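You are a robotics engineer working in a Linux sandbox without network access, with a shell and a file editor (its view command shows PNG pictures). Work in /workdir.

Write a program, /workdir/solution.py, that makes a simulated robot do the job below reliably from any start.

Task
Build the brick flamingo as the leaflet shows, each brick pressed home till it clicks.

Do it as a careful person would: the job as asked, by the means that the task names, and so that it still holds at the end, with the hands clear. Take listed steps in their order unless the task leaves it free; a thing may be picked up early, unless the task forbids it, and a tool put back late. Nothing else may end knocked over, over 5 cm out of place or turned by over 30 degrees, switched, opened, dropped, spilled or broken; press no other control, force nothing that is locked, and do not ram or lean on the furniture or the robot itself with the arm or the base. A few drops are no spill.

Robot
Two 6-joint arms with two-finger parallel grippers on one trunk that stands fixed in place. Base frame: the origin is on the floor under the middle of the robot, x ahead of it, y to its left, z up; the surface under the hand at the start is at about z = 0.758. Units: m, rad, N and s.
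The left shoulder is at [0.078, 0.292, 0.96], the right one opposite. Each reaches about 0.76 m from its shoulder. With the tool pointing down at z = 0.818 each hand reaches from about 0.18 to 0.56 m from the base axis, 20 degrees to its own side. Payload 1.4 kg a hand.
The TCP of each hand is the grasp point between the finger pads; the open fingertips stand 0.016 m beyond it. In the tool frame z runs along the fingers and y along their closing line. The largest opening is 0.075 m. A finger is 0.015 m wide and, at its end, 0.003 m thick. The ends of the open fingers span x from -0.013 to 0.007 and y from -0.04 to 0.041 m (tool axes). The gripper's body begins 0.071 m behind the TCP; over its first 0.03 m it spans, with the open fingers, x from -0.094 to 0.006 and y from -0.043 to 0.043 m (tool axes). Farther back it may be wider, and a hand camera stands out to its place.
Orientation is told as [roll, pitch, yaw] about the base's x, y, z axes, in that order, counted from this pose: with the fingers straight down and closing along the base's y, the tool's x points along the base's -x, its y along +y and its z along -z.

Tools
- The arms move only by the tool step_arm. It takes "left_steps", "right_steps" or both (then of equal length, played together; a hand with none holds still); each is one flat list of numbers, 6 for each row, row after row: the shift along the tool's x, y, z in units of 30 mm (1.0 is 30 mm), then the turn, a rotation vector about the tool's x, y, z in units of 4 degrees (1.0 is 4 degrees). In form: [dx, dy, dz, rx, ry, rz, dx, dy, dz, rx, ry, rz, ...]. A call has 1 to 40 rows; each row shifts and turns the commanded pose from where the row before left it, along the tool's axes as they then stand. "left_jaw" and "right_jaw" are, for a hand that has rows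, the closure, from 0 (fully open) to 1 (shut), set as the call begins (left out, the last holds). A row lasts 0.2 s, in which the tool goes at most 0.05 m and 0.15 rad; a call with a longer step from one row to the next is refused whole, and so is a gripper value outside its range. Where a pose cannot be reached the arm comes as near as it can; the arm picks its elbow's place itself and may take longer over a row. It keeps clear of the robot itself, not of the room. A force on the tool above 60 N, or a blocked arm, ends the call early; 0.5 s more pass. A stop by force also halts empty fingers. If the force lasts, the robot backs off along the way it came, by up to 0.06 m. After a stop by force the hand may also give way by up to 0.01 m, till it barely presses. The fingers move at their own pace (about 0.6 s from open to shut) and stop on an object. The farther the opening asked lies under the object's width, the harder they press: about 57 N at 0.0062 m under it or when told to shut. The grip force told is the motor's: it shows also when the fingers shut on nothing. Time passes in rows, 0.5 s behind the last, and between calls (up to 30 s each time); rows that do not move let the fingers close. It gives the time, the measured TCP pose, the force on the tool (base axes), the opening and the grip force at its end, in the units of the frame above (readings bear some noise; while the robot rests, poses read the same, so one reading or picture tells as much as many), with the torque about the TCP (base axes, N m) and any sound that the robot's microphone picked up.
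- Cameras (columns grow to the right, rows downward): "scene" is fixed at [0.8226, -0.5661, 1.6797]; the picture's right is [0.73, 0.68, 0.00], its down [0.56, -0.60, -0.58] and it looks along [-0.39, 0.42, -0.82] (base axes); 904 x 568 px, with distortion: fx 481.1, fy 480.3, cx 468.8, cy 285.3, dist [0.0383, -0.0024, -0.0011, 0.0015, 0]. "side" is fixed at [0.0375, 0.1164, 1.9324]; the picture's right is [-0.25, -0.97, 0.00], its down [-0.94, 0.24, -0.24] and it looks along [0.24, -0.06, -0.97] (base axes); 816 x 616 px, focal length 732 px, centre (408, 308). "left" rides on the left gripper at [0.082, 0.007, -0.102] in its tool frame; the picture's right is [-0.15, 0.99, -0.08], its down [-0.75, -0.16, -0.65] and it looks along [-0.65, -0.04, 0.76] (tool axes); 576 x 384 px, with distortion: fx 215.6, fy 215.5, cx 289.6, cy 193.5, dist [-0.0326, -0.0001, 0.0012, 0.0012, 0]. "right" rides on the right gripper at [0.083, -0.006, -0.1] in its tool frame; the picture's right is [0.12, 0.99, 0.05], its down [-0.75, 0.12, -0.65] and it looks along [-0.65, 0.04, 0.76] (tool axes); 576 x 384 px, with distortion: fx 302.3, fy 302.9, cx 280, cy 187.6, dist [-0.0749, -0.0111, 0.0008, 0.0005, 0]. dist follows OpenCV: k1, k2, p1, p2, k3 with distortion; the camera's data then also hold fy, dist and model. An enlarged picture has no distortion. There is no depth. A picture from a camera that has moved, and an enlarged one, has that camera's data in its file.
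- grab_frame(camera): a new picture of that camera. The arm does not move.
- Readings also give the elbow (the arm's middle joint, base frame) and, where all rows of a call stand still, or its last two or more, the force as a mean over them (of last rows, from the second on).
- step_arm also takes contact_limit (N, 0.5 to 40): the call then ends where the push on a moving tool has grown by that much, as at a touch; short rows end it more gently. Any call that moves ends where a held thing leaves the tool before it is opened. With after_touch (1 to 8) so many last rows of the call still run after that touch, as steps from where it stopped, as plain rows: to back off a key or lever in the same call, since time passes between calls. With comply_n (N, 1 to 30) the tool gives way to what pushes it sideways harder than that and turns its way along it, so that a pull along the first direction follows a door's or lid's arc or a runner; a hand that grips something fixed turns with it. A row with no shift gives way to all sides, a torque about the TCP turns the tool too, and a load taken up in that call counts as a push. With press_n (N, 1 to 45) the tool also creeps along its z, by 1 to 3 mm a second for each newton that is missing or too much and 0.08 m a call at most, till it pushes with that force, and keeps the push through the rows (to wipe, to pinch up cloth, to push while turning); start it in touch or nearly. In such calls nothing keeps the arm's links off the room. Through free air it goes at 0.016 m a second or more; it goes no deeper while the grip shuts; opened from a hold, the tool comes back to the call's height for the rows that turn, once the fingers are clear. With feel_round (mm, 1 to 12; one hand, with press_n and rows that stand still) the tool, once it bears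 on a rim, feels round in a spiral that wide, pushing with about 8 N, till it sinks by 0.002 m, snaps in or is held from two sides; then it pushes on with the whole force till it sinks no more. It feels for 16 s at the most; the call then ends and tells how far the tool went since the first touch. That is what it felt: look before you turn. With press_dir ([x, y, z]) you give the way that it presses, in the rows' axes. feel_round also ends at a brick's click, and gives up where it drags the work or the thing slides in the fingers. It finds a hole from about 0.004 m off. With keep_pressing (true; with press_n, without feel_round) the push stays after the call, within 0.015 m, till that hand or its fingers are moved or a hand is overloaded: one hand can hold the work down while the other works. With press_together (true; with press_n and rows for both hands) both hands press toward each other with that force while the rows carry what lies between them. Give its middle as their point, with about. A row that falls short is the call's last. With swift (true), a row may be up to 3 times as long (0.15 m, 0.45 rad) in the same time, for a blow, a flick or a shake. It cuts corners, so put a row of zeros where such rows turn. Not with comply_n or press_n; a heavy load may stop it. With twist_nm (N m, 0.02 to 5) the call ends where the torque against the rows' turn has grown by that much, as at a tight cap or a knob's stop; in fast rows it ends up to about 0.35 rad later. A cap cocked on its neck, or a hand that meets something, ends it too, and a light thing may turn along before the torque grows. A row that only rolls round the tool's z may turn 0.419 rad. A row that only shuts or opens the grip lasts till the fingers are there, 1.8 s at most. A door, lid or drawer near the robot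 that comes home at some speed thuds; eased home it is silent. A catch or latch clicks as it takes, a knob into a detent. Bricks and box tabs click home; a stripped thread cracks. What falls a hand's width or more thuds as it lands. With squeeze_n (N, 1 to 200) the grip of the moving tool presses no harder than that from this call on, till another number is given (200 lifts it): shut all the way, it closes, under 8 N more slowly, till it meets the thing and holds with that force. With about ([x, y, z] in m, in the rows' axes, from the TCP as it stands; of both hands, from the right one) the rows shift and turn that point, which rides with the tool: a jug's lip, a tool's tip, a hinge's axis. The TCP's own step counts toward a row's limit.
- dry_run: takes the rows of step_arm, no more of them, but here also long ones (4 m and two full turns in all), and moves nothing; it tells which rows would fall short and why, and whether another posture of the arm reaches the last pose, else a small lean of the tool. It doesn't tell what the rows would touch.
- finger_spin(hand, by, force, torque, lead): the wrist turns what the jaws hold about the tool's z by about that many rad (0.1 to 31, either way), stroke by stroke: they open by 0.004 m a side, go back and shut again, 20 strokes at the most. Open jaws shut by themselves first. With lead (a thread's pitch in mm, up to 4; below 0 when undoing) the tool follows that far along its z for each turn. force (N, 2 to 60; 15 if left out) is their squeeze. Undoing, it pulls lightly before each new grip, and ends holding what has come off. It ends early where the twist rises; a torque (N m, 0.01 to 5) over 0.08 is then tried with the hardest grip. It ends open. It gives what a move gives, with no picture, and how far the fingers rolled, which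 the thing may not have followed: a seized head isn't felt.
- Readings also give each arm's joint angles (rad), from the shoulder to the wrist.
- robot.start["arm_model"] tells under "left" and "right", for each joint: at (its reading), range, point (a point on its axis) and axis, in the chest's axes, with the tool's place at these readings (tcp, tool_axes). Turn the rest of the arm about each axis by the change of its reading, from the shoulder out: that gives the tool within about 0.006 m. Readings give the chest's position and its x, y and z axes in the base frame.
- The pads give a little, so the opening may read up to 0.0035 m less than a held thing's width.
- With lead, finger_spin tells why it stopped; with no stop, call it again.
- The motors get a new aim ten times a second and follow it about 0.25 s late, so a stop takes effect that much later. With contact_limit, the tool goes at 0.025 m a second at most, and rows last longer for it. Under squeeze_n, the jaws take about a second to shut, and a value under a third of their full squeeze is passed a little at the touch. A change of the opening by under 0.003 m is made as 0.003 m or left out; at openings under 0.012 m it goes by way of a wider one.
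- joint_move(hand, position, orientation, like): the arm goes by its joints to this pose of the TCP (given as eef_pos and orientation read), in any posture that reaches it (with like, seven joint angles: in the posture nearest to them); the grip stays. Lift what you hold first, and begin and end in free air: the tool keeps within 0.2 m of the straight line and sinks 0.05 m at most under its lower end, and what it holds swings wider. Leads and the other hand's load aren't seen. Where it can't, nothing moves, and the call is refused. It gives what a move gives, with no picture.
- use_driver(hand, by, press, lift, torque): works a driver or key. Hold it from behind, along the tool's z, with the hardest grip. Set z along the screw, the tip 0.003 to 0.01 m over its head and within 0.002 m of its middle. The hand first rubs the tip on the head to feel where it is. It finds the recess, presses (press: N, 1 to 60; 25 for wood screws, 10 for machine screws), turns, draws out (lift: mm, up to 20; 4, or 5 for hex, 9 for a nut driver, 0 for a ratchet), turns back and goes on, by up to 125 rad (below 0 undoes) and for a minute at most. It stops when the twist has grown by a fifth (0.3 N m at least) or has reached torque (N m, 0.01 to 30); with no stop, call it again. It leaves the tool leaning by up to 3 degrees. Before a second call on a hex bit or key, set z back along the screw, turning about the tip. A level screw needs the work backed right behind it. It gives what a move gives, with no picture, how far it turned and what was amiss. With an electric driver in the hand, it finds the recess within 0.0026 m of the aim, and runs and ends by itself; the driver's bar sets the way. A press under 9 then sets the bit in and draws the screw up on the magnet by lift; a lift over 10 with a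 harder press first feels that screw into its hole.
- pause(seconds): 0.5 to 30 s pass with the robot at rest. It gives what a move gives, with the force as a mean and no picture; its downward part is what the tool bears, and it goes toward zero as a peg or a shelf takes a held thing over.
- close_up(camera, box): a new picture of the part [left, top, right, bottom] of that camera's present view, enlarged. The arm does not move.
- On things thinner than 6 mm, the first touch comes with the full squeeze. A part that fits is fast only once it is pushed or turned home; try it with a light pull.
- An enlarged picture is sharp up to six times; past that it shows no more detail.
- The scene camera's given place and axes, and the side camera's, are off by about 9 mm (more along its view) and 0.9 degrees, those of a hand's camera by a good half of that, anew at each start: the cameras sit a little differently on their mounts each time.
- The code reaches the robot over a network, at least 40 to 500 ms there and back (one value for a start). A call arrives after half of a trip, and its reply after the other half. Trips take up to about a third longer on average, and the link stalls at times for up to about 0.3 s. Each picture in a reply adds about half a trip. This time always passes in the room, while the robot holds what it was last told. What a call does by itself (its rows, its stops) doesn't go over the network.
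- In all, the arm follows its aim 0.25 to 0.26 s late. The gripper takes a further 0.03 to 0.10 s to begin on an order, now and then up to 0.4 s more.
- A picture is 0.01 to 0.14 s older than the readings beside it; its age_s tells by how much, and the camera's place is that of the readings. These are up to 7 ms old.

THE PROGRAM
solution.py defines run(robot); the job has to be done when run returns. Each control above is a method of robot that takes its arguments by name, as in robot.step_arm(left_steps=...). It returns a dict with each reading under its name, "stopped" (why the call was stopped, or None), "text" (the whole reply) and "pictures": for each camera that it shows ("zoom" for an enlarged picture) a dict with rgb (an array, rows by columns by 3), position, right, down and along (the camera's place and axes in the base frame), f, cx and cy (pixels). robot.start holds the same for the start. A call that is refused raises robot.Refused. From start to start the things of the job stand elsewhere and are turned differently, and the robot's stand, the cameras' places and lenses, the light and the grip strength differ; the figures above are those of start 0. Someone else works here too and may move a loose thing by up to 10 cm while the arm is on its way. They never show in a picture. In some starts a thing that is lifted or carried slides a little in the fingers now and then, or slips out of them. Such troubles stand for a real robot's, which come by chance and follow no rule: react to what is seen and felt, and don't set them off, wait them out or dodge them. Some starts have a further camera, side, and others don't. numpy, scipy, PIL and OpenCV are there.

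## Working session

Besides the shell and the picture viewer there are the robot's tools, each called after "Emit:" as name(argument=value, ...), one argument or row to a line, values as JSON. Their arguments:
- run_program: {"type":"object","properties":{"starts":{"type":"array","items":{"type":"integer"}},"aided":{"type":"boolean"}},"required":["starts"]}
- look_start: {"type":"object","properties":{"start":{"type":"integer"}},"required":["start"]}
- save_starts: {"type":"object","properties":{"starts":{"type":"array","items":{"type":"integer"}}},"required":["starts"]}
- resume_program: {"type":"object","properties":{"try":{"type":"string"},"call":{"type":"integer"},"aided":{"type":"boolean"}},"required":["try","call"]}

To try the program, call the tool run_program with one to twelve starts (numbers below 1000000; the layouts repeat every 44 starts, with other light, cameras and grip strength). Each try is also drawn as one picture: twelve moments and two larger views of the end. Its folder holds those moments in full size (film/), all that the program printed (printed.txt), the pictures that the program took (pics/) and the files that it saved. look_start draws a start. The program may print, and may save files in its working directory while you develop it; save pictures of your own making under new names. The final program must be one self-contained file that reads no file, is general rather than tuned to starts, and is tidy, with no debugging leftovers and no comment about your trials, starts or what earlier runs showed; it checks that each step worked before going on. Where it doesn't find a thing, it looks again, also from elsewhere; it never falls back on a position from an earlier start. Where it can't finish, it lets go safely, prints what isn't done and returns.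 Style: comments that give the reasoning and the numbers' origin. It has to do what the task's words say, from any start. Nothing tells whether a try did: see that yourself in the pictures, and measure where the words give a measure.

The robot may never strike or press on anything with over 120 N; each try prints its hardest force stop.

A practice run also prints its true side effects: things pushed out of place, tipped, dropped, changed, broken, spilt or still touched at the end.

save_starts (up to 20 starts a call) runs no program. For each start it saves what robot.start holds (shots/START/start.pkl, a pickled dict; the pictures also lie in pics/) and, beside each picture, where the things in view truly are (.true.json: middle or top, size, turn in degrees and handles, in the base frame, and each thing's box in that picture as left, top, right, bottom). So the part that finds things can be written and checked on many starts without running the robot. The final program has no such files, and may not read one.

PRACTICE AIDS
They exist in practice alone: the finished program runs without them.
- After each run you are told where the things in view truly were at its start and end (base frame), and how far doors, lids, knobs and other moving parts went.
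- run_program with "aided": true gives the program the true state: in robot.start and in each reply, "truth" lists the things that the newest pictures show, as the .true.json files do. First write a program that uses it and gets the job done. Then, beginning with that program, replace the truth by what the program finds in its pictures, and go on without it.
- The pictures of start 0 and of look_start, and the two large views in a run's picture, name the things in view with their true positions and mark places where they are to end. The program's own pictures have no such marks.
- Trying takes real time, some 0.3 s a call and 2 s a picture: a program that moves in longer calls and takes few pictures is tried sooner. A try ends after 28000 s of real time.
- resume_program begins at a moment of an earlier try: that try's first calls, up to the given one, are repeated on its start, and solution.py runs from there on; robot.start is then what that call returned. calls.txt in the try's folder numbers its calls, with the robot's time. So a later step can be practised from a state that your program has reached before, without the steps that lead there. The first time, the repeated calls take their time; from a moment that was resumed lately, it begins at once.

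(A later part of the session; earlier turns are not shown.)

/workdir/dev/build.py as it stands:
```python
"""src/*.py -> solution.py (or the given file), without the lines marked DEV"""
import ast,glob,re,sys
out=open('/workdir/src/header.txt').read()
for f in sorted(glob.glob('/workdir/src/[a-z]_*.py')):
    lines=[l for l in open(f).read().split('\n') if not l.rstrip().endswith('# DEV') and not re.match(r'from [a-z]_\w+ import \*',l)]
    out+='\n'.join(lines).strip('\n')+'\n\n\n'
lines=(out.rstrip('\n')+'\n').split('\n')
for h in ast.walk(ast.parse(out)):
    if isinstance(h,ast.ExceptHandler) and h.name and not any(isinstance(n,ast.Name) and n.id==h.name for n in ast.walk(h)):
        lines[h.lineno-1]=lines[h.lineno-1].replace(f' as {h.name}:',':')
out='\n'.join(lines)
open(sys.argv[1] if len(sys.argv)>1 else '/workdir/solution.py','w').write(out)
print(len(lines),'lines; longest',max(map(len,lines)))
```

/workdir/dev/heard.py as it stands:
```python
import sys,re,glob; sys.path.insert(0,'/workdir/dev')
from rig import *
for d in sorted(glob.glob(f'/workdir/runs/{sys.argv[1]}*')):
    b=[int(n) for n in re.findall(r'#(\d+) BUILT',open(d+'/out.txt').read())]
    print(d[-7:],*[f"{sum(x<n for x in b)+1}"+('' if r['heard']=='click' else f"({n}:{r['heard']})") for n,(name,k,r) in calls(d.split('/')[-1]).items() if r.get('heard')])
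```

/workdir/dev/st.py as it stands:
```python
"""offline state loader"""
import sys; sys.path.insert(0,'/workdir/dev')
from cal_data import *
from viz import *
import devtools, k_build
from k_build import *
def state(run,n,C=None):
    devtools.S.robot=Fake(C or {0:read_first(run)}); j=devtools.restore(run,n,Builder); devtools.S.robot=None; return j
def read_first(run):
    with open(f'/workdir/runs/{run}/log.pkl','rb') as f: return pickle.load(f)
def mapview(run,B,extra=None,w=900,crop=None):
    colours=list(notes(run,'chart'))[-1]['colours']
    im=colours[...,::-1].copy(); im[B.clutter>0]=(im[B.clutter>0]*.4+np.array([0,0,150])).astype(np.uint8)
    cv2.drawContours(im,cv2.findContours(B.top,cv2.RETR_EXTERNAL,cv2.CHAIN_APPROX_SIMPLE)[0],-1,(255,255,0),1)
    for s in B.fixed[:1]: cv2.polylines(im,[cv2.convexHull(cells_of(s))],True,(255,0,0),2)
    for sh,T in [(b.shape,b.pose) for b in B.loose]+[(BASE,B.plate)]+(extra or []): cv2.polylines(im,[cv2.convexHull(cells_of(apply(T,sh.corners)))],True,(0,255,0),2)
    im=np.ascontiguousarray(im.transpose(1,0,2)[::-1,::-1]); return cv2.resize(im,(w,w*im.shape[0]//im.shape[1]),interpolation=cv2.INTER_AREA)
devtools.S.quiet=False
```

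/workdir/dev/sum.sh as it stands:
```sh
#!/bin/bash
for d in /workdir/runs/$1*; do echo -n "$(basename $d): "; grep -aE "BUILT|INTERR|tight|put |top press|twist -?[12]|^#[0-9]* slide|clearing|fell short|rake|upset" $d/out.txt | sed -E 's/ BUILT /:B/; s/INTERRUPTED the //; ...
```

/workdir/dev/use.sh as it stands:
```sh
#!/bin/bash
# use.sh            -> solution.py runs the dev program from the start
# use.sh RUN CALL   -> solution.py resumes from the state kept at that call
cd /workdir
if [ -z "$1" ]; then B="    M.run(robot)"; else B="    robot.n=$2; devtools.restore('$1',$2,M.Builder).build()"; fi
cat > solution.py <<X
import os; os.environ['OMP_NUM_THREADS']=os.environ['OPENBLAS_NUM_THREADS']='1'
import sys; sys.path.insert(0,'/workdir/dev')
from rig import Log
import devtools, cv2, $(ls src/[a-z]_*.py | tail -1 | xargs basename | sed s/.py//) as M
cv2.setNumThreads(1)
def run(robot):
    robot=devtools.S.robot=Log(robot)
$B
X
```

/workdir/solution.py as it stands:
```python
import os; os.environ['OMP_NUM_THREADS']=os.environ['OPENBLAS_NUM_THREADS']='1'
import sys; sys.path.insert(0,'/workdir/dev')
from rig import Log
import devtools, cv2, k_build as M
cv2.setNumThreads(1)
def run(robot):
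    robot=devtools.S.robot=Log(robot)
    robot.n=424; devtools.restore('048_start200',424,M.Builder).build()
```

```bash
cd /workdir; grep -E "^#(59[0-9]|60[0-5]) " runs/049_start200/out.txt | cut -c1-170; python3 dev/leads.py 049_start200:601 049_start200:463; dev/use.sh; rm -rf bak/src_050; cp -r src bak/src_050
```

```text
#591    build ((0.891 0.998) (0.598 0.627) (0.891 0.998))
#591    left [-0.06 -0.02 0.36 0.01 0.05 0.01]
#591 BUILT 10
#591 -- state, built 10 t 526 cpu 27.1
#591 search done, missing ()
#591 plan (5.45)
#591 pick right pink round brick [569 -12 753] lean [30] twist 0 pad [0.00 0.00 20] [0.52 1.11 -0.61 -1.01 -0.14 -0.25]
#593    again pink round brick 0.73 True [-2.61 1.32 0.93] 0.138 () 84.7
#595    down 0.664 [0.08 2.55 -0.20] [-2.95 -0.79 7.04]
#601    settled [2.89 2.02 4.00]
#602    gently 31.3 [-1.71 -1.03 -2.94]
#605    hold 0.849 [-2.26 3.40 3.41 -0.09 0.77 0.47] 30.7
#605 deliver [3.88 4.92 inf 4.27] inf
   HEARD click, pop, click
049_start200:601
596 1 push    3.2   34.3    4.5  -11.3    6.0  -13.4 | moved   -0.2   28.3   -6.7    2.9    2.4   -1.6 | lead    3.3    6.0   11.2  -14.2    3.6  -11.8
597 2 push    2.2    5.3  -11.3  -13.3   -2.9  -13.1 | moved   -1.8    6.4  -35.7    6.7   -1.4   -1.4 | lead    3.9   -1.1   24.4  -19.9   -1.5  -11.7
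598 1 push    7.2  -14.0   40.7  -26.4   -1.5  -11.8 | moved    0.6   -3.3   31.0  -28.2    2.1    0.4 | lead    6.6  -10.7    9.7    1.9   -3.6  -12.2
599 2 push    6.6  -21.3   -8.7   24.5  -10.5  -12.2 | moved    0.4    2.9  -17.1   27.6   -2.8   -0.5 | lead    6.2  -24.1    8.5   -3.1   -7.6  -11.7
600 1 push    6.3  -37.2    6.4  -11.3   -7.8  -11.6 | moved   -0.7   -8.2  -11.5    2.8    0.5   -1.3 | lead    6.9  -29.0   18.0  -14.1   -8.3  -10.3
601 2 push    7.0  -16.8   32.8  -25.3   -8.2   -4.1 | moved    1.3    0.7    4.0  -13.3   -3.0    0.2 | lead    5.8  -17.5   28.8  -12.0   -5.2   -4.3
   HEARD click, pop, click
049_start200:463
458 1 push   -9.5   -5.2   -8.2  -11.7    5.5   13.4 | moved   -6.2   -0.6   -1.0   -4.8    3.6   14.1 | lead   -3.3   -4.5   -7.1   -6.9    1.9   -0.7
459 1 push    2.1  -12.6   -9.7    1.0    5.6  -15.2 | moved    0.6    0.1   -4.9    2.0    0.5   -5.6 | lead    1.5  -12.7   -4.8   -1.0    5.1   -9.6
460 1 push    4.8  -16.6    3.0    4.8    6.0  -14.3 | moved    5.9   -4.6    4.4   -1.4   -1.1   -9.9 | lead   -1.0  -12.0   -1.4    6.3    7.1   -4.4
461 1 push   -6.2  -12.1   -7.2    9.9    9.2    5.6 | moved   -6.5    0.1    0.9    6.4    1.8    3.6 | lead    0.3  -12.2   -8.1    3.5    7.4    2.0
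462 1 push    5.5  -12.3  -11.0   -2.8    7.4    6.3 | moved    5.1    1.9   -8.4    2.4    0.6    1.8 | lead    0.4  -14.1   -2.6   -5.2    6.8    4.5
463 1 push   -4.5  -14.2    8.3  -10.3    6.8    4.5 | moved   -3.7   -1.6    5.0  -10.6   -0.4    1.6 | lead   -0.8  -12.6    3.3    0.2    7.2    2.9
```

Emit:
run_program(
  starts=[208,209,214,220,224,233,239,241,243,244,251,288],
)

```text
start 208: the program ran to its end; ended at 1489 s after 871 calls; force stops 0; side effects: none; picture: runs/050_start208/film.png
truly, at the start (base frame, m): light blue base plate middle [0.54, 0.061, 0.769], turned -99.0 degrees; light green two-by-two building plate middle [0.434, 0.312, 0.774], turned 97.0 degrees; orange round brick middle [0.369, 0.048, 0.776], turned -57.0 degrees; orange round brick middle [0.267, 0.466, 0.776], turned 73.0 degrees; orange round brick middle [0.521, -0.262, 0.781], turned 120.0 degrees; orange round brick middle [0.722, -0.194, 0.776], turned 164.0 degrees; pink two-by-six brick middle [0.421, 0.399, 0.781], turned -27.0 degrees; pink two-by-four brick middle [0.586, -0.122, 0.781], turned -14.0 degrees; white two-by-two sloped brick middle [0.307, 0.216, 0.776], turned -180.0 degrees; pink round brick middle [0.418, 0.123, 0.776], turned -3.0 degrees; red two-by-two sloped brick middle [0.472, -0.066, 0.776], turned -9.0 degrees; pink round brick middle [0.599, -0.184, 0.781], turned 119.0 degrees; pink two-by-three brick middle [0.527, -0.173, 0.781], turned 96.0 degrees; white one-by-two brick middle [0.508, 0.375, 0.781], turned -61.0 degrees; black two-by-two sloped brick middle [0.444, -0.016, 0.776], turned 97.0 degrees; pink two-by-two building plate middle [0.415, -0.239, 0.769], turned -4.0 degrees
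truly, at the end (base frame, m): light blue base plate middle [0.5, 0.111, 0.769], turned -102.0 degrees; light green two-by-two building plate middle [0.519, 0.042, 0.776], turned 78.0 degrees; orange round brick middle [0.497, 0.095, 0.782], turned 168.0 degrees; orange round brick middle [0.507, 0.142, 0.782], turned -12.0 degrees; orange round brick middle [0.497, 0.095, 0.801], turned 168.0 degrees; orange round brick middle [0.507, 0.142, 0.801], turned -102.0 degrees; pink two-by-six brick middle [0.5, 0.111, 0.821], turned -102.0 degrees; pink two-by-four brick middle [0.503, 0.127, 0.84], turned 78.0 degrees; white two-by-two sloped brick middle [0.493, 0.08, 0.84], turned -102.0 degrees; pink round brick middle [0.506, 0.142, 0.859], turned 168.0 degrees; red two-by-two sloped brick middle [0.5, 0.111, 0.859], turned -102.0 degrees; pink round brick middle [0.506, 0.142, 0.878], turned 168.0 degrees; pink two-by-three brick middle [0.508, 0.15, 0.897], turned 78.0 degrees; white one-by-two brick middle [0.504, 0.135, 0.917], turned -11.0 degrees; black two-by-two sloped brick middle [0.509, 0.158, 0.917], turned 79.0 degrees; pink two-by-two building plate middle [0.506, 0.143, 0.93], turned 168.0 degrees

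start 209: the program ran to its end; ended at 1648 s after 865 calls; force stops 0; side effects: none; picture: runs/050_start209/film.png
truly, at the start (base frame, m): light blue base plate middle [0.513, 0.038, 0.763], turned -71.0 degrees; light green two-by-two building plate middle [0.556, 0.322, 0.768], turned -77.0 degrees; orange round brick middle [0.402, 0.268, 0.769], turned 40.0 degrees; orange round brick middle [0.459, 0.395, 0.774], turned -122.0 degrees; orange round brick middle [0.622, -0.03, 0.769], turned 99.0 degrees; orange round brick middle [0.397, 0.146, 0.769], turned 179.0 degrees; pink two-by-six brick middle [0.716, 0.311, 0.769], turned -58.0 degrees; pink two-by-four brick middle [0.58, -0.195, 0.774], turned 29.0 degrees; white two-by-two sloped brick middle [0.637, 0.363, 0.774], turned -112.0 degrees; pink round brick middle [0.558, 0.494, 0.769], turned 13.0 degrees; red two-by-two sloped brick middle [0.458, -0.292, 0.774], turned -152.0 degrees; pink round brick middle [0.36, -0.22, 0.769], turned 42.0 degrees; pink two-by-three brick middle [0.428, -0.093, 0.769], turned -30.0 degrees; white one-by-two brick middle [0.512, -0.086, 0.769], turned -168.0 degrees; black two-by-two sloped brick middle [0.632, 0.051, 0.769], turned 32.0 degrees; pink two-by-two building plate middle [0.351, -0.309, 0.763], turned -140.0 degrees
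truly, at the end (base frame, m): light blue base plate middle [0.457, 0.051, 0.763], turned -70.0 degrees; light green two-by-two building plate middle [0.509, 0.001, 0.769], turned -70.0 degrees; orange round brick middle [0.446, 0.081, 0.776], turned -70.0 degrees; orange round brick middle [0.462, 0.036, 0.795], turned 20.0 degrees; orange round brick middle [0.446, 0.081, 0.795], turned -160.0 degrees; orange round brick middle [0.462, 0.036, 0.776], turned -160.0 degrees; pink two-by-six brick middle [0.457, 0.051, 0.814], turned -70.0 degrees; pink two-by-four brick middle [0.452, 0.066, 0.833], turned 110.0 degrees; white two-by-two sloped brick middle [0.468, 0.021, 0.833], turned -70.0 degrees; pink round brick middle [0.446, 0.081, 0.853], turned 20.0 degrees; red two-by-two sloped brick middle [0.457, 0.051, 0.853], turned -70.0 degrees; pink round brick middle [0.447, 0.081, 0.872], turned 20.0 degrees; pink two-by-three brick middle [0.444, 0.089, 0.891], turned -70.0 degrees; white one-by-two brick middle [0.45, 0.074, 0.91], turned -160.0 degrees; black two-by-two sloped brick middle [0.442, 0.096, 0.91], turned 110.0 degrees; pink two-by-two building plate middle [0.447, 0.081, 0.923], turned 19.0 degrees

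start 214: the program ran to its end; ended at 1192 s after 708 calls; force stops 0; side effects: none; picture: runs/050_start214/film.png
truly, at the start (base frame, m): light blue base plate middle [0.432, -0.013, 0.763], turned -85.0 degrees; light green two-by-two building plate middle [0.393, 0.253, 0.768], turned 80.0 degrees; orange round brick middle [0.26, 0.045, 0.769], turned -126.0 degrees; orange round brick middle [0.293, -0.052, 0.769], turned -42.0 degrees; orange round brick middle [0.318, -0.107, 0.769], turned 100.0 degrees; orange round brick middle [0.327, -0.397, 0.769], turned 158.0 degrees; pink two-by-six brick middle [0.423, 0.427, 0.769], turned -152.0 degrees; pink two-by-four brick middle [0.463, -0.411, 0.774], turned -125.0 degrees; white two-by-two sloped brick middle [0.272, 0.418, 0.769], turned -140.0 degrees; pink round brick middle [0.352, 0.316, 0.774], turned 27.0 degrees; red two-by-two sloped brick middle [0.416, -0.155, 0.769], turned -108.0 degrees; pink round brick middle [0.539, -0.165, 0.769], turned 1.0 degrees; pink two-by-three brick middle [0.563, -0.411, 0.774], turned 158.0 degrees; white one-by-two brick middle [0.5, 0.081, 0.769], turned 91.0 degrees; black two-by-two sloped brick middle [0.248, 0.275, 0.769], turned 35.0 degrees; pink two-by-two building plate middle [0.649, -0.26, 0.769], turned 92.0 degrees
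truly, at the end (base frame, m): light blue base plate middle [0.432, -0.012, 0.763], turned -86.0 degrees; light green two-by-two building plate middle [0.395, 0.05, 0.769], turned 4.0 degrees; orange round brick middle [0.431, 0.004, 0.795], turned -86.0 degrees; orange round brick middle [0.431, 0.004, 0.775], turned -86.0 degrees; orange round brick middle [0.434, -0.044, 0.775], turned -176.0 degrees; orange round brick middle [0.434, -0.044, 0.795], turned -86.0 degrees; pink two-by-six brick middle [0.432, -0.012, 0.814], turned 94.0 degrees; pink two-by-four brick middle [0.433, -0.028, 0.833], turned -86.0 degrees; white two-by-two sloped brick middle [0.43, 0.02, 0.833], turned 94.0 degrees; pink round brick middle [0.435, -0.043, 0.871], turned -86.0 degrees; red two-by-two sloped brick middle [0.432, -0.012, 0.852], turned 94.0 degrees; pink round brick middle [0.435, -0.044, 0.852], turned -176.0 degrees; pink two-by-three brick middle [0.435, -0.051, 0.891], turned 94.0 degrees; white one-by-two brick middle [0.434, -0.035, 0.91], turned 5.0 degrees; black two-by-two sloped brick middle [0.436, -0.059, 0.91], turned -86.0 degrees; pink two-by-two building plate middle [0.435, -0.043, 0.923], turned 94.0 degrees

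start 220: the program ran to its end; ended at 1168 s after 671 calls; force stops 0; side effects: none; picture: runs/050_start220/film.png
truly, at the start (base frame, m): light blue base plate middle [0.419, -0.063, 0.763], turned -77.0 degrees; light green two-by-two building plate middle [0.338, -0.468, 0.768], turned 69.0 degrees; orange round brick middle [0.29, -0.113, 0.769], turned 7.0 degrees; orange round brick middle [0.248, 0.252, 0.769], turned 111.0 degrees; orange round brick middle [0.457, -0.567, 0.769], turned -8.0 degrees; orange round brick middle [0.415, 0.226, 0.774], turned -77.0 degrees; pink two-by-six brick middle [0.486, 0.236, 0.774], turned 86.0 degrees; pink two-by-four brick middle [0.405, -0.463, 0.774], turned 133.0 degrees; white two-by-two sloped brick middle [0.443, -0.395, 0.774], turned 20.0 degrees; pink round brick middle [0.394, 0.407, 0.769], turned 7.0 degrees; red two-by-two sloped brick middle [0.541, -0.565, 0.769], turned -75.0 degrees; pink round brick middle [0.307, -0.185, 0.769], turned 50.0 degrees; pink two-by-three brick middle [0.22, -0.383, 0.769], turned 170.0 degrees; white one-by-two brick middle [0.326, 0.151, 0.774], turned 165.0 degrees; black two-by-two sloped brick middle [0.29, -0.009, 0.769], turned -156.0 degrees; pink two-by-two building plate middle [0.392, 0.172, 0.768], turned 155.0 degrees
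truly, at the end (base frame, m): light blue base plate middle [0.419, -0.063, 0.763], turned -76.0 degrees; light green two-by-two building plate middle [0.372, -0.009, 0.769], turned -76.0 degrees; orange round brick middle [0.415, -0.048, 0.776], turned 14.0 degrees; orange round brick middle [0.415, -0.048, 0.795], turned 14.0 degrees; orange round brick middle [0.427, -0.094, 0.795], turned -166.0 degrees; orange round brick middle [0.427, -0.094, 0.776], turned 14.0 degrees; pink two-by-six brick middle [0.419, -0.063, 0.814], turned -76.0 degrees; pink two-by-four brick middle [0.423, -0.079, 0.833], turned -76.0 degrees; white two-by-two sloped brick middle [0.411, -0.032, 0.834], turned 104.0 degrees; pink round brick middle [0.427, -0.094, 0.872], turned 14.0 degrees; red two-by-two sloped brick middle [0.419, -0.063, 0.853], turned 104.0 degrees; pink round brick middle [0.427, -0.094, 0.853], turned 104.0 degrees; pink two-by-three brick middle [0.429, -0.102, 0.891], turned 104.0 degrees; white one-by-two brick middle [0.425, -0.087, 0.91], turned -166.0 degrees; black two-by-two sloped brick middle [0.431, -0.11, 0.91], turned -76.0 degrees; pink two-by-two building plate middle [0.427, -0.095, 0.923], turned 104.0 degrees

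start 224: the program ran to its end; ended at 1580 s after 840 calls; force stops 0; side effects: none; picture: runs/050_start224/film.png
truly, at the start (base frame, m): light blue base plate middle [0.49, 0.186, 0.761], turned -87.0 degrees; light green two-by-two building plate middle [0.441, 0.411, 0.766], turned 122.0 degrees; orange round brick middle [0.39, 0.196, 0.768], turned -151.0 degrees; orange round brick middle [0.73, 0.473, 0.768], turned -147.0 degrees; orange round brick middle [0.405, 0.48, 0.773], turned -163.0 degrees; orange round brick middle [0.546, -0.307, 0.768], turned -43.0 degrees; pink two-by-six brick middle [0.334, 0.567, 0.768], turned 41.0 degrees; pink two-by-four brick middle [0.573, 0.037, 0.768], turned 9.0 degrees; white two-by-two sloped brick middle [0.332, 0.132, 0.768], turned -7.0 degrees; pink round brick middle [0.574, -0.213, 0.773], turned 15.0 degrees; red two-by-two sloped brick middle [0.415, -0.322, 0.768], turned 107.0 degrees; pink round brick middle [0.478, -0.317, 0.768], turned -141.0 degrees; pink two-by-three brick middle [0.4, 0.115, 0.768], turned -109.0 degrees; white one-by-two brick middle [0.603, 0.458, 0.768], turned 82.0 degrees; black two-by-two sloped brick middle [0.487, 0.603, 0.768], turned -174.0 degrees; pink two-by-two building plate middle [0.495, 0.043, 0.761], turned -170.0 degrees
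truly, at the end (base frame, m): light blue base plate middle [0.485, 0.185, 0.761], turned -87.0 degrees; light green two-by-two building plate middle [0.521, 0.123, 0.768], turned 93.0 degrees; orange round brick middle [0.486, 0.169, 0.774], turned 3.0 degrees; orange round brick middle [0.484, 0.217, 0.793], turned 3.0 degrees; orange round brick middle [0.484, 0.217, 0.774], turned -177.0 degrees; orange round brick middle [0.486, 0.169, 0.793], turned 3.0 degrees; pink two-by-six brick middle [0.485, 0.185, 0.812], turned -87.0 degrees; pink two-by-four brick middle [0.484, 0.201, 0.832], turned -87.0 degrees; white two-by-two sloped brick middle [0.487, 0.153, 0.832], turned -87.0 degrees; pink round brick middle [0.484, 0.217, 0.87], turned 93.0 degrees; red two-by-two sloped brick middle [0.485, 0.185, 0.851], turned -87.0 degrees; pink round brick middle [0.484, 0.217, 0.851], turned 93.0 degrees; pink two-by-three brick middle [0.484, 0.225, 0.889], turned 93.0 degrees; white one-by-two brick middle [0.484, 0.209, 0.909], turned 3.0 degrees; black two-by-two sloped brick middle [0.483, 0.233, 0.908], turned 93.0 degrees; pink two-by-two building plate middle [0.484, 0.218, 0.921], turned -177.0 degrees

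start 233: the program ran to its end; ended at 1217 s after 759 calls; force stops 0; side effects: none; picture: runs/050_start233/film.png
truly, at the start (base frame, m): light blue base plate middle [0.364, 0.142, 0.768], turned -91.0 degrees; light green two-by-two building plate middle [0.305, 0.362, 0.773], turned -2.0 degrees; orange round brick middle [0.239, 0.16, 0.774], turned -18.0 degrees; orange round brick middle [0.176, 0.558, 0.774], turned -121.0 degrees; orange round brick middle [0.507, -0.045, 0.779], turned 5.0 degrees; orange round brick middle [0.372, -0.385, 0.774], turned -177.0 degrees; pink two-by-six brick middle [0.462, 0.504, 0.776], turned -93.0 degrees; pink two-by-four brick middle [0.456, 0.024, 0.774], turned -118.0 degrees; white two-by-two sloped brick middle [0.249, 0.057, 0.774], turned 156.0 degrees; pink round brick middle [0.268, 0.246, 0.782], turned 152.0 degrees; red two-by-two sloped brick middle [0.277, -0.019, 0.774], turned -130.0 degrees; pink round brick middle [0.44, -0.232, 0.779], turned -128.0 degrees; pink two-by-three brick middle [0.573, -0.37, 0.774], turned 129.0 degrees; white one-by-two brick middle [0.181, 0.264, 0.774], turned 125.0 degrees; black two-by-two sloped brick middle [0.467, 0.161, 0.774], turned -174.0 degrees; pink two-by-two building plate middle [0.378, 0.013, 0.768], turned 32.0 degrees
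truly, at the end (base frame, m): light blue base plate middle [0.355, 0.144, 0.768], turned -93.0 degrees; light green two-by-two building plate middle [0.383, 0.078, 0.774], turned -93.0 degrees; orange round brick middle [0.354, 0.128, 0.781], turned -93.0 degrees; orange round brick middle [0.354, 0.128, 0.8], turned 87.0 degrees; orange round brick middle [0.356, 0.176, 0.781], turned 87.0 degrees; orange round brick middle [0.356, 0.176, 0.8], turned 87.0 degrees; pink two-by-six brick middle [0.354, 0.144, 0.819], turned 87.0 degrees; pink two-by-four brick middle [0.355, 0.16, 0.838], turned 87.0 degrees; white two-by-two sloped brick middle [0.353, 0.112, 0.838], turned -93.0 degrees; pink round brick middle [0.356, 0.176, 0.858], turned 87.0 degrees; red two-by-two sloped brick middle [0.355, 0.144, 0.858], turned -93.0 degrees; pink round brick middle [0.356, 0.176, 0.877], turned -3.0 degrees; pink two-by-three brick middle [0.357, 0.184, 0.896], turned 87.0 degrees; white one-by-two brick middle [0.356, 0.168, 0.915], turned -3.0 degrees; black two-by-two sloped brick middle [0.358, 0.192, 0.915], turned 87.0 degrees; pink two-by-two building plate middle [0.357, 0.176, 0.928], turned -93.0 degrees

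start 239: the program ran to its end; ended at 1624 s after 959 calls; force stops 0; side effects: none; picture: runs/050_start239/film.png
truly, at the start (base frame, m): light blue base plate middle [0.394, 0.082, 0.76], turned -82.0 degrees; light green two-by-two building plate middle [0.423, 0.359, 0.765], turned -151.0 degrees; orange round brick middle [0.284, 0.233, 0.767], turned 47.0 degrees; orange round brick middle [0.281, 0.435, 0.767], turned 14.0 degrees; orange round brick middle [0.329, -0.17, 0.772], turned 29.0 degrees; orange round brick middle [0.524, 0.152, 0.767], turned -145.0 degrees; pink two-by-six brick middle [0.436, 0.42, 0.772], turned 25.0 degrees; pink two-by-four brick middle [0.417, -0.309, 0.772], turned -173.0 degrees; white two-by-two sloped brick middle [0.296, 0.161, 0.767], turned 129.0 degrees; pink round brick middle [0.461, 0.535, 0.767], turned 160.0 degrees; red two-by-two sloped brick middle [0.245, -0.057, 0.767], turned 180.0 degrees; pink round brick middle [0.48, -0.072, 0.767], turned -107.0 degrees; pink two-by-three brick middle [0.299, -0.32, 0.772], turned -161.0 degrees; white one-by-two brick middle [0.496, 0.291, 0.772], turned 25.0 degrees; black two-by-two sloped brick middle [0.7, 0.321, 0.767], turned -176.0 degrees; pink two-by-two building plate middle [0.359, -0.077, 0.76], turned 68.0 degrees
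truly, at the end (base frame, m): light blue base plate middle [0.389, 0.089, 0.76], turned -81.0 degrees; light green two-by-two building plate middle [0.431, 0.031, 0.767], turned -171.0 degrees; orange round brick middle [0.384, 0.121, 0.773], turned 99.0 degrees; orange round brick middle [0.384, 0.121, 0.792], turned -81.0 degrees; orange round brick middle [0.392, 0.073, 0.792], turned 9.0 degrees; orange round brick middle [0.392, 0.073, 0.773], turned -171.0 degrees; pink two-by-six brick middle [0.39, 0.089, 0.811], turned -81.0 degrees; pink two-by-four brick middle [0.387, 0.105, 0.831], turned -81.0 degrees; white two-by-two sloped brick middle [0.395, 0.058, 0.831], turned -81.0 degrees; pink round brick middle [0.385, 0.121, 0.869], turned 9.0 degrees; red two-by-two sloped brick middle [0.39, 0.089, 0.85], turned -81.0 degrees; pink round brick middle [0.385, 0.121, 0.85], turned 99.0 degrees; pink two-by-three brick middle [0.384, 0.129, 0.888], turned -81.0 degrees; white one-by-two brick middle [0.387, 0.113, 0.908], turned 9.0 degrees; black two-by-two sloped brick middle [0.383, 0.137, 0.908], turned 99.0 degrees; pink two-by-two building plate middle [0.385, 0.121, 0.921], turned -171.0 degrees

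start 241: the program ran to its end; ended at 1680 s after 877 calls; force stops 0; side effects: none; picture: runs/050_start241/film.png
truly, at the start (base frame, m): light blue base plate middle [0.45, -0.126, 0.765], turned -104.0 degrees; light green two-by-two building plate middle [0.499, 0.193, 0.77], turned -153.0 degrees; orange round brick middle [0.473, 0.036, 0.772], turned 12.0 degrees; orange round brick middle [0.584, 0.112, 0.777], turned 92.0 degrees; orange round brick middle [0.332, -0.518, 0.772], turned -17.0 degrees; orange round brick middle [0.47, 0.113, 0.777], turned 176.0 degrees; pink two-by-six brick middle [0.589, 0.243, 0.777], turned -121.0 degrees; pink two-by-four brick middle [0.439, -0.298, 0.777], turned -54.0 degrees; white two-by-two sloped brick middle [0.327, -0.321, 0.777], turned -180.0 degrees; pink round brick middle [0.541, 0.369, 0.772], turned 150.0 degrees; red two-by-two sloped brick middle [0.213, -0.376, 0.772], turned 86.0 degrees; pink round brick middle [0.34, -0.12, 0.772], turned 167.0 degrees; pink two-by-three brick middle [0.404, -0.352, 0.777], turned 94.0 degrees; white one-by-two brick middle [0.376, 0.0, 0.772], turned 4.0 degrees; black two-by-two sloped brick middle [0.262, -0.118, 0.772], turned 117.0 degrees; pink two-by-two building plate middle [0.514, -0.356, 0.765], turned -21.0 degrees
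truly, at the end (base frame, m): light blue base plate middle [0.452, -0.134, 0.765], turned -107.0 degrees; light green two-by-two building plate middle [0.44, -0.063, 0.772], turned 163.0 degrees; orange round brick middle [0.456, -0.118, 0.778], turned 163.0 degrees; orange round brick middle [0.443, -0.164, 0.797], turned 73.0 degrees; orange round brick middle [0.443, -0.164, 0.778], turned 73.0 degrees; orange round brick middle [0.456, -0.118, 0.797], turned -107.0 degrees; pink two-by-six brick middle [0.452, -0.134, 0.817], turned -107.0 degrees; pink two-by-four brick middle [0.447, -0.149, 0.836], turned 73.0 degrees; white two-by-two sloped brick middle [0.461, -0.103, 0.836], turned 73.0 degrees; pink round brick middle [0.443, -0.164, 0.874], turned 73.0 degrees; red two-by-two sloped brick middle [0.452, -0.134, 0.855], turned 73.0 degrees; pink round brick middle [0.443, -0.164, 0.855], turned 163.0 degrees; pink two-by-three brick middle [0.44, -0.172, 0.894], turned -107.0 degrees; white one-by-two brick middle [0.445, -0.157, 0.913], turned -17.0 degrees; black two-by-two sloped brick middle [0.438, -0.18, 0.913], turned -107.0 degrees; pink two-by-two building plate middle [0.443, -0.164, 0.926], turned -17.0 degrees

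start 243: the program ran to its end; ended at 1533 s after 814 calls; force stops 0; side effects: none; picture: runs/050_start243/film.png
truly, at the start (base frame, m): light blue base plate middle [0.473, 0.114, 0.763], turned -97.0 degrees; light green two-by-two building plate middle [0.437, 0.411, 0.768], turned -93.0 degrees; orange round brick middle [0.309, 0.281, 0.77], turned -114.0 degrees; orange round brick middle [0.465, 0.353, 0.775], turned 173.0 degrees; orange round brick middle [0.524, -0.268, 0.775], turned -77.0 degrees; orange round brick middle [0.307, -0.157, 0.77], turned -111.0 degrees; pink two-by-six brick middle [0.628, 0.415, 0.772], turned -104.0 degrees; pink two-by-four brick middle [0.639, -0.231, 0.77], turned 70.0 degrees; white two-by-two sloped brick middle [0.334, 0.11, 0.77], turned 160.0 degrees; pink round brick middle [0.569, 0.244, 0.77], turned -45.0 degrees; red two-by-two sloped brick middle [0.384, -0.271, 0.775], turned -90.0 degrees; pink round brick middle [0.512, -0.027, 0.77], turned 78.0 degrees; pink two-by-three brick middle [0.411, -0.013, 0.77], turned -25.0 degrees; white one-by-two brick middle [0.582, 0.105, 0.77], turned 67.0 degrees; black two-by-two sloped brick middle [0.567, 0.014, 0.77], turned 2.0 degrees; pink two-by-two building plate middle [0.512, -0.395, 0.763], turned 20.0 degrees
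truly, at the end (base frame, m): light blue base plate middle [0.459, 0.117, 0.763], turned -95.0 degrees; light green two-by-two building plate middle [0.485, 0.051, 0.77], turned 85.0 degrees; orange round brick middle [0.458, 0.101, 0.776], turned -5.0 degrees; orange round brick middle [0.462, 0.149, 0.776], turned -5.0 degrees; orange round brick middle [0.462, 0.149, 0.795], turned -5.0 degrees; orange round brick middle [0.458, 0.101, 0.795], turned 85.0 degrees; pink two-by-six brick middle [0.459, 0.117, 0.814], turned 85.0 degrees; pink two-by-four brick middle [0.46, 0.133, 0.834], turned 85.0 degrees; white two-by-two sloped brick middle [0.456, 0.085, 0.834], turned -95.0 degrees; pink round brick middle [0.461, 0.149, 0.872], turned 85.0 degrees; red two-by-two sloped brick middle [0.459, 0.117, 0.853], turned -95.0 degrees; pink round brick middle [0.461, 0.149, 0.853], turned 85.0 degrees; pink two-by-three brick middle [0.462, 0.157, 0.891], turned 85.0 degrees; white one-by-two brick middle [0.46, 0.142, 0.911], turned -5.0 degrees; black two-by-two sloped brick middle [0.462, 0.165, 0.911], turned 85.0 degrees; pink two-by-two building plate middle [0.46, 0.15, 0.923], turned -95.0 degrees

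start 244: the program ran to its end; ended at 1822 s after 962 calls; force stops 0; side effects: none; picture: runs/050_start244/film.png
truly, at the start (base frame, m): light blue base plate middle [0.479, -0.102, 0.758], turned -95.0 degrees; light green two-by-two building plate middle [0.514, 0.198, 0.763], turned 134.0 degrees; orange round brick middle [0.569, 0.357, 0.764], turned 82.0 degrees; orange round brick middle [0.371, 0.14, 0.764], turned 72.0 degrees; orange round brick middle [0.369, -0.154, 0.764], turned 171.0 degrees; orange round brick middle [0.371, -0.091, 0.764], turned -90.0 degrees; pink two-by-six brick middle [0.576, 0.183, 0.769], turned -93.0 degrees; pink two-by-four brick middle [0.383, -0.344, 0.769], turned 151.0 degrees; white two-by-two sloped brick middle [0.792, 0.186, 0.764], turned 57.0 degrees; pink round brick middle [0.566, -0.013, 0.764], turned -16.0 degrees; red two-by-two sloped brick middle [0.489, -0.312, 0.769], turned 123.0 degrees; pink round brick middle [0.284, -0.358, 0.764], turned 136.0 degrees; pink two-by-three brick middle [0.255, -0.556, 0.764], turned -101.0 degrees; white one-by-two brick middle [0.429, -0.21, 0.764], turned 172.0 degrees; black two-by-two sloped brick middle [0.364, 0.257, 0.764], turned -57.0 degrees; pink two-by-two building plate middle [0.312, -0.172, 0.758], turned -58.0 degrees
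truly, at the end (base frame, m): light blue base plate middle [0.481, -0.103, 0.758], turned -96.0 degrees; light green two-by-two building plate middle [0.455, -0.036, 0.764], turned 174.0 degrees; orange round brick middle [0.478, -0.135, 0.79], turned 174.0 degrees; orange round brick middle [0.483, -0.087, 0.79], turned -96.0 degrees; orange round brick middle [0.478, -0.135, 0.771], turned 174.0 degrees; orange round brick middle [0.482, -0.087, 0.771], turned 84.0 degrees; pink two-by-six brick middle [0.481, -0.103, 0.809], turned -96.0 degrees; pink two-by-four brick middle [0.48, -0.119, 0.828], turned -96.0 degrees; white two-by-two sloped brick middle [0.484, -0.071, 0.829], turned 84.0 degrees; pink round brick middle [0.478, -0.135, 0.867], turned -6.0 degrees; red two-by-two sloped brick middle [0.481, -0.103, 0.848], turned 85.0 degrees; pink round brick middle [0.478, -0.135, 0.848], turned -96.0 degrees; pink two-by-three brick middle [0.478, -0.143, 0.886], turned 84.0 degrees; white one-by-two brick middle [0.479, -0.127, 0.905], turned 175.0 degrees; black two-by-two sloped brick middle [0.477, -0.151, 0.905], turned -96.0 degrees; pink two-by-two building plate middle [0.479, -0.135, 0.918], turned -96.0 degrees

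start 251: the program ran to its end; ended at 1426 s after 775 calls; force stops 0; side effects: none; picture: runs/050_start251/film.png
truly, at the start (base frame, m): light blue base plate middle [0.415, 0.169, 0.756], turned -76.0 degrees; light green two-by-two building plate middle [0.39, 0.456, 0.761], turned 134.0 degrees; orange round brick middle [0.224, 0.625, 0.762], turned 56.0 degrees; orange round brick middle [0.374, 0.54, 0.767], turned 51.0 degrees; orange round brick middle [0.49, -0.295, 0.762], turned 162.0 degrees; orange round brick middle [0.443, 0.053, 0.762], turned 115.0 degrees; pink two-by-six brick middle [0.487, 0.316, 0.762], turned -175.0 degrees; pink two-by-four brick middle [0.553, 0.068, 0.762], turned 136.0 degrees; white two-by-two sloped brick middle [0.365, 0.279, 0.762], turned -19.0 degrees; pink round brick middle [0.532, 0.522, 0.762], turned 76.0 degrees; red two-by-two sloped brick middle [0.614, -0.042, 0.765], turned -72.0 degrees; pink round brick middle [0.502, -0.207, 0.767], turned 13.0 degrees; pink two-by-three brick middle [0.338, 0.071, 0.762], turned 16.0 degrees; white one-by-two brick middle [0.291, 0.618, 0.762], turned -111.0 degrees; black two-by-two sloped brick middle [0.274, 0.184, 0.762], turned -86.0 degrees; pink two-by-two building plate middle [0.575, -0.203, 0.761], turned -80.0 degrees
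truly, at the end (base frame, m): light blue base plate middle [0.413, 0.167, 0.756], turned -76.0 degrees; light green two-by-two building plate middle [0.46, 0.112, 0.762], turned 104.0 degrees; orange round brick middle [0.417, 0.151, 0.788], turned -76.0 degrees; orange round brick middle [0.406, 0.198, 0.769], turned -166.0 degrees; orange round brick middle [0.406, 0.198, 0.788], turned 104.0 degrees; orange round brick middle [0.417, 0.151, 0.769], turned -76.0 degrees; pink two-by-six brick middle [0.414, 0.167, 0.807], turned 104.0 degrees; pink two-by-four brick middle [0.41, 0.182, 0.826], turned 104.0 degrees; white two-by-two sloped brick middle [0.421, 0.136, 0.826], turned -76.0 degrees; pink round brick middle [0.406, 0.198, 0.845], turned 14.0 degrees; red two-by-two sloped brick middle [0.414, 0.167, 0.845], turned -76.0 degrees; pink round brick middle [0.406, 0.198, 0.865], turned 104.0 degrees; pink two-by-three brick middle [0.404, 0.206, 0.884], turned 104.0 degrees; white one-by-two brick middle [0.408, 0.191, 0.903], turned -166.0 degrees; black two-by-two sloped brick middle [0.403, 0.214, 0.903], turned 103.0 degrees; pink two-by-two building plate middle [0.406, 0.199, 0.916], turned 14.0 degrees

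start 288: the program ran to its end; ended at 1559 s after 952 calls; force stops 1, the hardest at 60 N; side effects: none; picture: runs/050_start288/film.png
truly, at the start (base frame, m): light blue base plate middle [0.479, -0.102, 0.758], turned -95.0 degrees; light green two-by-two building plate middle [0.514, 0.198, 0.763], turned 134.0 degrees; orange round brick middle [0.569, 0.357, 0.764], turned 82.0 degrees; orange round brick middle [0.371, 0.14, 0.764], turned 72.0 degrees; orange round brick middle [0.369, -0.154, 0.764], turned 171.0 degrees; orange round brick middle [0.371, -0.091, 0.764], turned -90.0 degrees; pink two-by-six brick middle [0.576, 0.183, 0.769], turned -93.0 degrees; pink two-by-four brick middle [0.383, -0.344, 0.769], turned 151.0 degrees; white two-by-two sloped brick middle [0.792, 0.186, 0.764], turned 57.0 degrees; pink round brick middle [0.566, -0.013, 0.764], turned -16.0 degrees; red two-by-two sloped brick middle [0.489, -0.312, 0.769], turned 123.0 degrees; pink round brick middle [0.284, -0.358, 0.764], turned 136.0 degrees; pink two-by-three brick middle [0.255, -0.556, 0.764], turned -101.0 degrees; white one-by-two brick middle [0.429, -0.21, 0.764], turned 172.0 degrees; black two-by-two sloped brick middle [0.364, 0.257, 0.764], turned -57.0 degrees; pink two-by-two building plate middle [0.312, -0.172, 0.758], turned -58.0 degrees
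truly, at the end (base frame, m): light blue base plate middle [0.477, -0.104, 0.758], turned -93.0 degrees; light green two-by-two building plate middle [0.448, -0.039, 0.765], turned 87.0 degrees; orange round brick middle [0.475, -0.136, 0.79], turned 177.0 degrees; orange round brick middle [0.478, -0.088, 0.79], turned 177.0 degrees; orange round brick middle [0.475, -0.136, 0.771], turned 177.0 degrees; orange round brick middle [0.478, -0.088, 0.771], turned -93.0 degrees; pink two-by-six brick middle [0.477, -0.104, 0.809], turned -93.0 degrees; pink two-by-four brick middle [0.476, -0.12, 0.828], turned -93.0 degrees; white two-by-two sloped brick middle [0.479, -0.072, 0.828], turned 87.0 degrees; pink round brick middle [0.475, -0.136, 0.867], turned 177.0 degrees; red two-by-two sloped brick middle [0.477, -0.104, 0.848], turned 87.0 degrees; pink round brick middle [0.475, -0.136, 0.848], turned -93.0 degrees; pink two-by-three brick middle [0.475, -0.144, 0.886], turned -93.0 degrees; white one-by-two brick middle [0.476, -0.128, 0.905], turned 177.0 degrees; black two-by-two sloped brick middle [0.475, -0.152, 0.905], turned -93.0 degrees; pink two-by-two building plate middle [0.476, -0.136, 0.918], turned -93.0 degrees
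```

```bash
cd /workdir && dev/sum.sh 050 2>&1 | tail -60; python3 dev/heard.py 050 | tail -30
```

```text
050_start208: 106 slide|154:B1|183:B2|217:B3|228 put|266:B4|281 put|324:B5|369:B6|400:B7|404 pink 2x4 brick lies otherwise than was thought|420 put|459:B8|491:B9|536:B10|553 put|590:B11|607 put|661:B12|707:B13|711 black slope is no longer there|725 put|749 put|783:B14|795 put|836:B15|846    top press 26 0|852    top press 26 0|857    top press 26 0|868    top press 26 0
050_start209: 107 slide|186:B1|218:B2|248:B3|286:B4|301 put|340:B5|340 twist 15|355 put|397:B6|412 put|458:B7|494:B8|511 put|548:B9|562 put|602:B10|636:B11|638 pink 2x3 brick lies otherwise than was thought|668:B12|696:B13|713 put|764:B14|781 put|828:B15|837    top press 26 0|848    top press 26 0|853    top press 26 0|862    top press 26 0
050_start214: 167:B1|171 orange round brick lies otherwise than was thought|210:B2|241:B3|272:B4|306:B5|336:B6|371:B7|412:B8|440:B9|450 put|486:B10|521:B11|553:B12|629:B13|640 put|679:B14|706:B15
050_start220: 135:B1|165:B2|200:B3|230:B4|263:B5|274 put|313:B6|367:B7|400:B8|428:B9|472:B10|510:B11|540:B12|571:B13|604:B14|615 put|628 pink 2x2 plate is not between the fingers|632 pink 2x2 plate is no longer there|669:B15
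050_start224: 175:B1|205:B2|239:B3|243 orange round brick lies otherwise than was thought|255 put|306:B4|306 rake left orange round brick|340 put|376:B5|414:B6|446:B7|486:B8|502 put|551:B9|566 put|617:B10|634 put|673:B11|703:B12|751:B13|785:B14|838:B15
050_start233: 127 clearing|140 put|175:B1|210:B2|241:B3|273:B4|288 put|327:B5|362:B6|396:B7|444:B8|474:B9|504:B10|520 put|560:B11|571 put|614:B12|614 twist 28|629 put|665:B13|722    top press 26 1|724:B14|757:B15
050_start239: 277:B1|307:B2|344:B3|380:B4|412:B5|447:B6|495:B7|529:B8|564:B9|574 put|607:B10|609 pink round brick is no longer there|629 put|665:B11|679 put|742:B12|773:B13|773 twist 15|783 put|828:B14|932 pink 2x2 plate did not go onto its studs|957:B15
050_start241: 151:B1|191:B2|193 orange round brick lies otherwise than was thought|229:B3|246 put|286:B4|320:B5|335 put|393:B6|407 put|466:B7|499:B8|508 put|547:B9|559 put|600:B10|614 put|651:B11|691:B12|738:B13|794:B14|801 fingers did not shut on the sides of the pink 2x2 plate|807 pink 2x2 plate is not between the fingers|809 rake right pink 2x2 plate|826 rake right pink 2x2 plate|875:B15
050_start243: 148:B1|184:B2|212:B3|242:B4|255 put|294:B5|294 twist 15|305 put|350:B6|393:B7|397 pink 2x4 brick lies otherwise than was thought|411 put|452:B8|483:B9|498 put|538:B10|565:B11|599:B12|599 twist 15|611 put|651:B13|662 fingers did not shut on the sides of the black slope|664 rake left black slope|691 put|729:B14|742 put|781:B15|790    top press 26 0|798    top press 26 0|805    top press 26 0|811    top press 26 0
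050_start244: 163:B1|192:B2|217:B3|219 orange round brick lies otherwise than was thought|259:B4|272 put|312:B5|312 twist 14|316 pink 2x6 brick is no longer there|320 rake left pink 2x6 brick|339 pink 2x6 brick lies otherwise than was thought|356 put|417:B6|417 rake left white slope|434 twist 28|449 put|488:B7|534:B8|563:B9|593:B10|607 put|642:B11|726:B12|777:B13|791 put|882:B14|921:B15|930    top press 26 0|942    top press 26 0|947    top press 26 0|959    top press 26 0
050_start251: 140:B1|168:B2|197:B3|223:B4|227 orange round brick lies otherwise than was thought|238 put|276:B5|312:B6|356    top press 26 1|358:B7|384:B8|416:B9|416 rake right red slope|431 twist 28|446 fingers did not shut on the sides of the red slope|448 rake left red slope|469 rake right red slope|501 put|538:B10|551 put|593:B11|621:B12|649:B13|693    top press 26 1|695:B14|706 fingers did not shut on the sides of the pink 2x2 plate|708 rake right pink 2x2 plate|736 put|773:B15
050_start288: 138 left arm stopped: stopped in row 18 (left hand): the held thing left t|172:B1|207:B2|242:B3|276:B4|280 orange round brick lies otherwise than was thought|297 put|350:B5|350 twist 14|354 pink 2x6 brick is no longer there|358 rake left pink 2x6 brick|379 pink 2x6 brick lies otherwise than was thought|392 put|531:B6|531 rake left white slope|545 twist 14|547 white slope lies otherwise than was thought|549 twist 15|557 fingers did not shut on the sides of the white slope|559 rake left white slope|586 put|628:B7|660:B8|699:B9|735:B10|747 put|791:B11|833:B12|862:B13|875 put|918:B14|950:B15
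tart208 1 2 3 4 4(264:pop) 5 6 6 7(394:click, pop) 7 8 9 9(489:pop, pop) 10 10(531:click, click) 11 12 13 14 15
tart209 1 2 3 4 5 6 7(452:click, pop) 7 8 9 10 11 12 13 14 15
tart214 1 2 3 4 5 6 7 8 9 10 11 12 13 14 15
tart220 1 2 3 4 5 6 7 8 9 10 11 12 13 14 15
tart224 1 2 3 4 5 6 7 8 9 10 11 12 13 14 15
tart233 1 2 3 4 5 6 7 8 9 10 11 12 13 14 15
tart239 1 2 3 4 5 6 7 8 9 10 11 12 13 14 15
tart241 1 2 3 4 5 6 7 8 9 10 11 12 13 14 15
tart243 1 2 3 4 5 6 7 8 9 10 11 12 13(608:pop, pop) 13(646:click, click, click) 14 15
tart244 1 2 3 4 5 6 7 8 9 10 11 12 13 14(861:pop, click) 14 15
tart251 1 2 3 4 5 6 7 8 9 10 11 12 13 14 15
tart288 1 2 3 4 5 6 7 8 9 10 11 12 13 14 15
```

```bash
cd /workdir && python3 dev/build.py && python3 dev/lint.py solution.py; wc solution.py; grep -n -i -E "trace|DEV|debug|open\(|imwrite|\.save\(|truth" solution.py | head -20; python3 -c "import ast;ast.parse(open('solution.py').read())" && echo ok
```

```text
2597 lines; longest 132
unused []
unused in edges {'eye'}
unused in fitting {'arm'}
  2596  16959 134873 solution.py
586:    """Information matrix for standard deviations of a frame's six freedoms."""
ok
```

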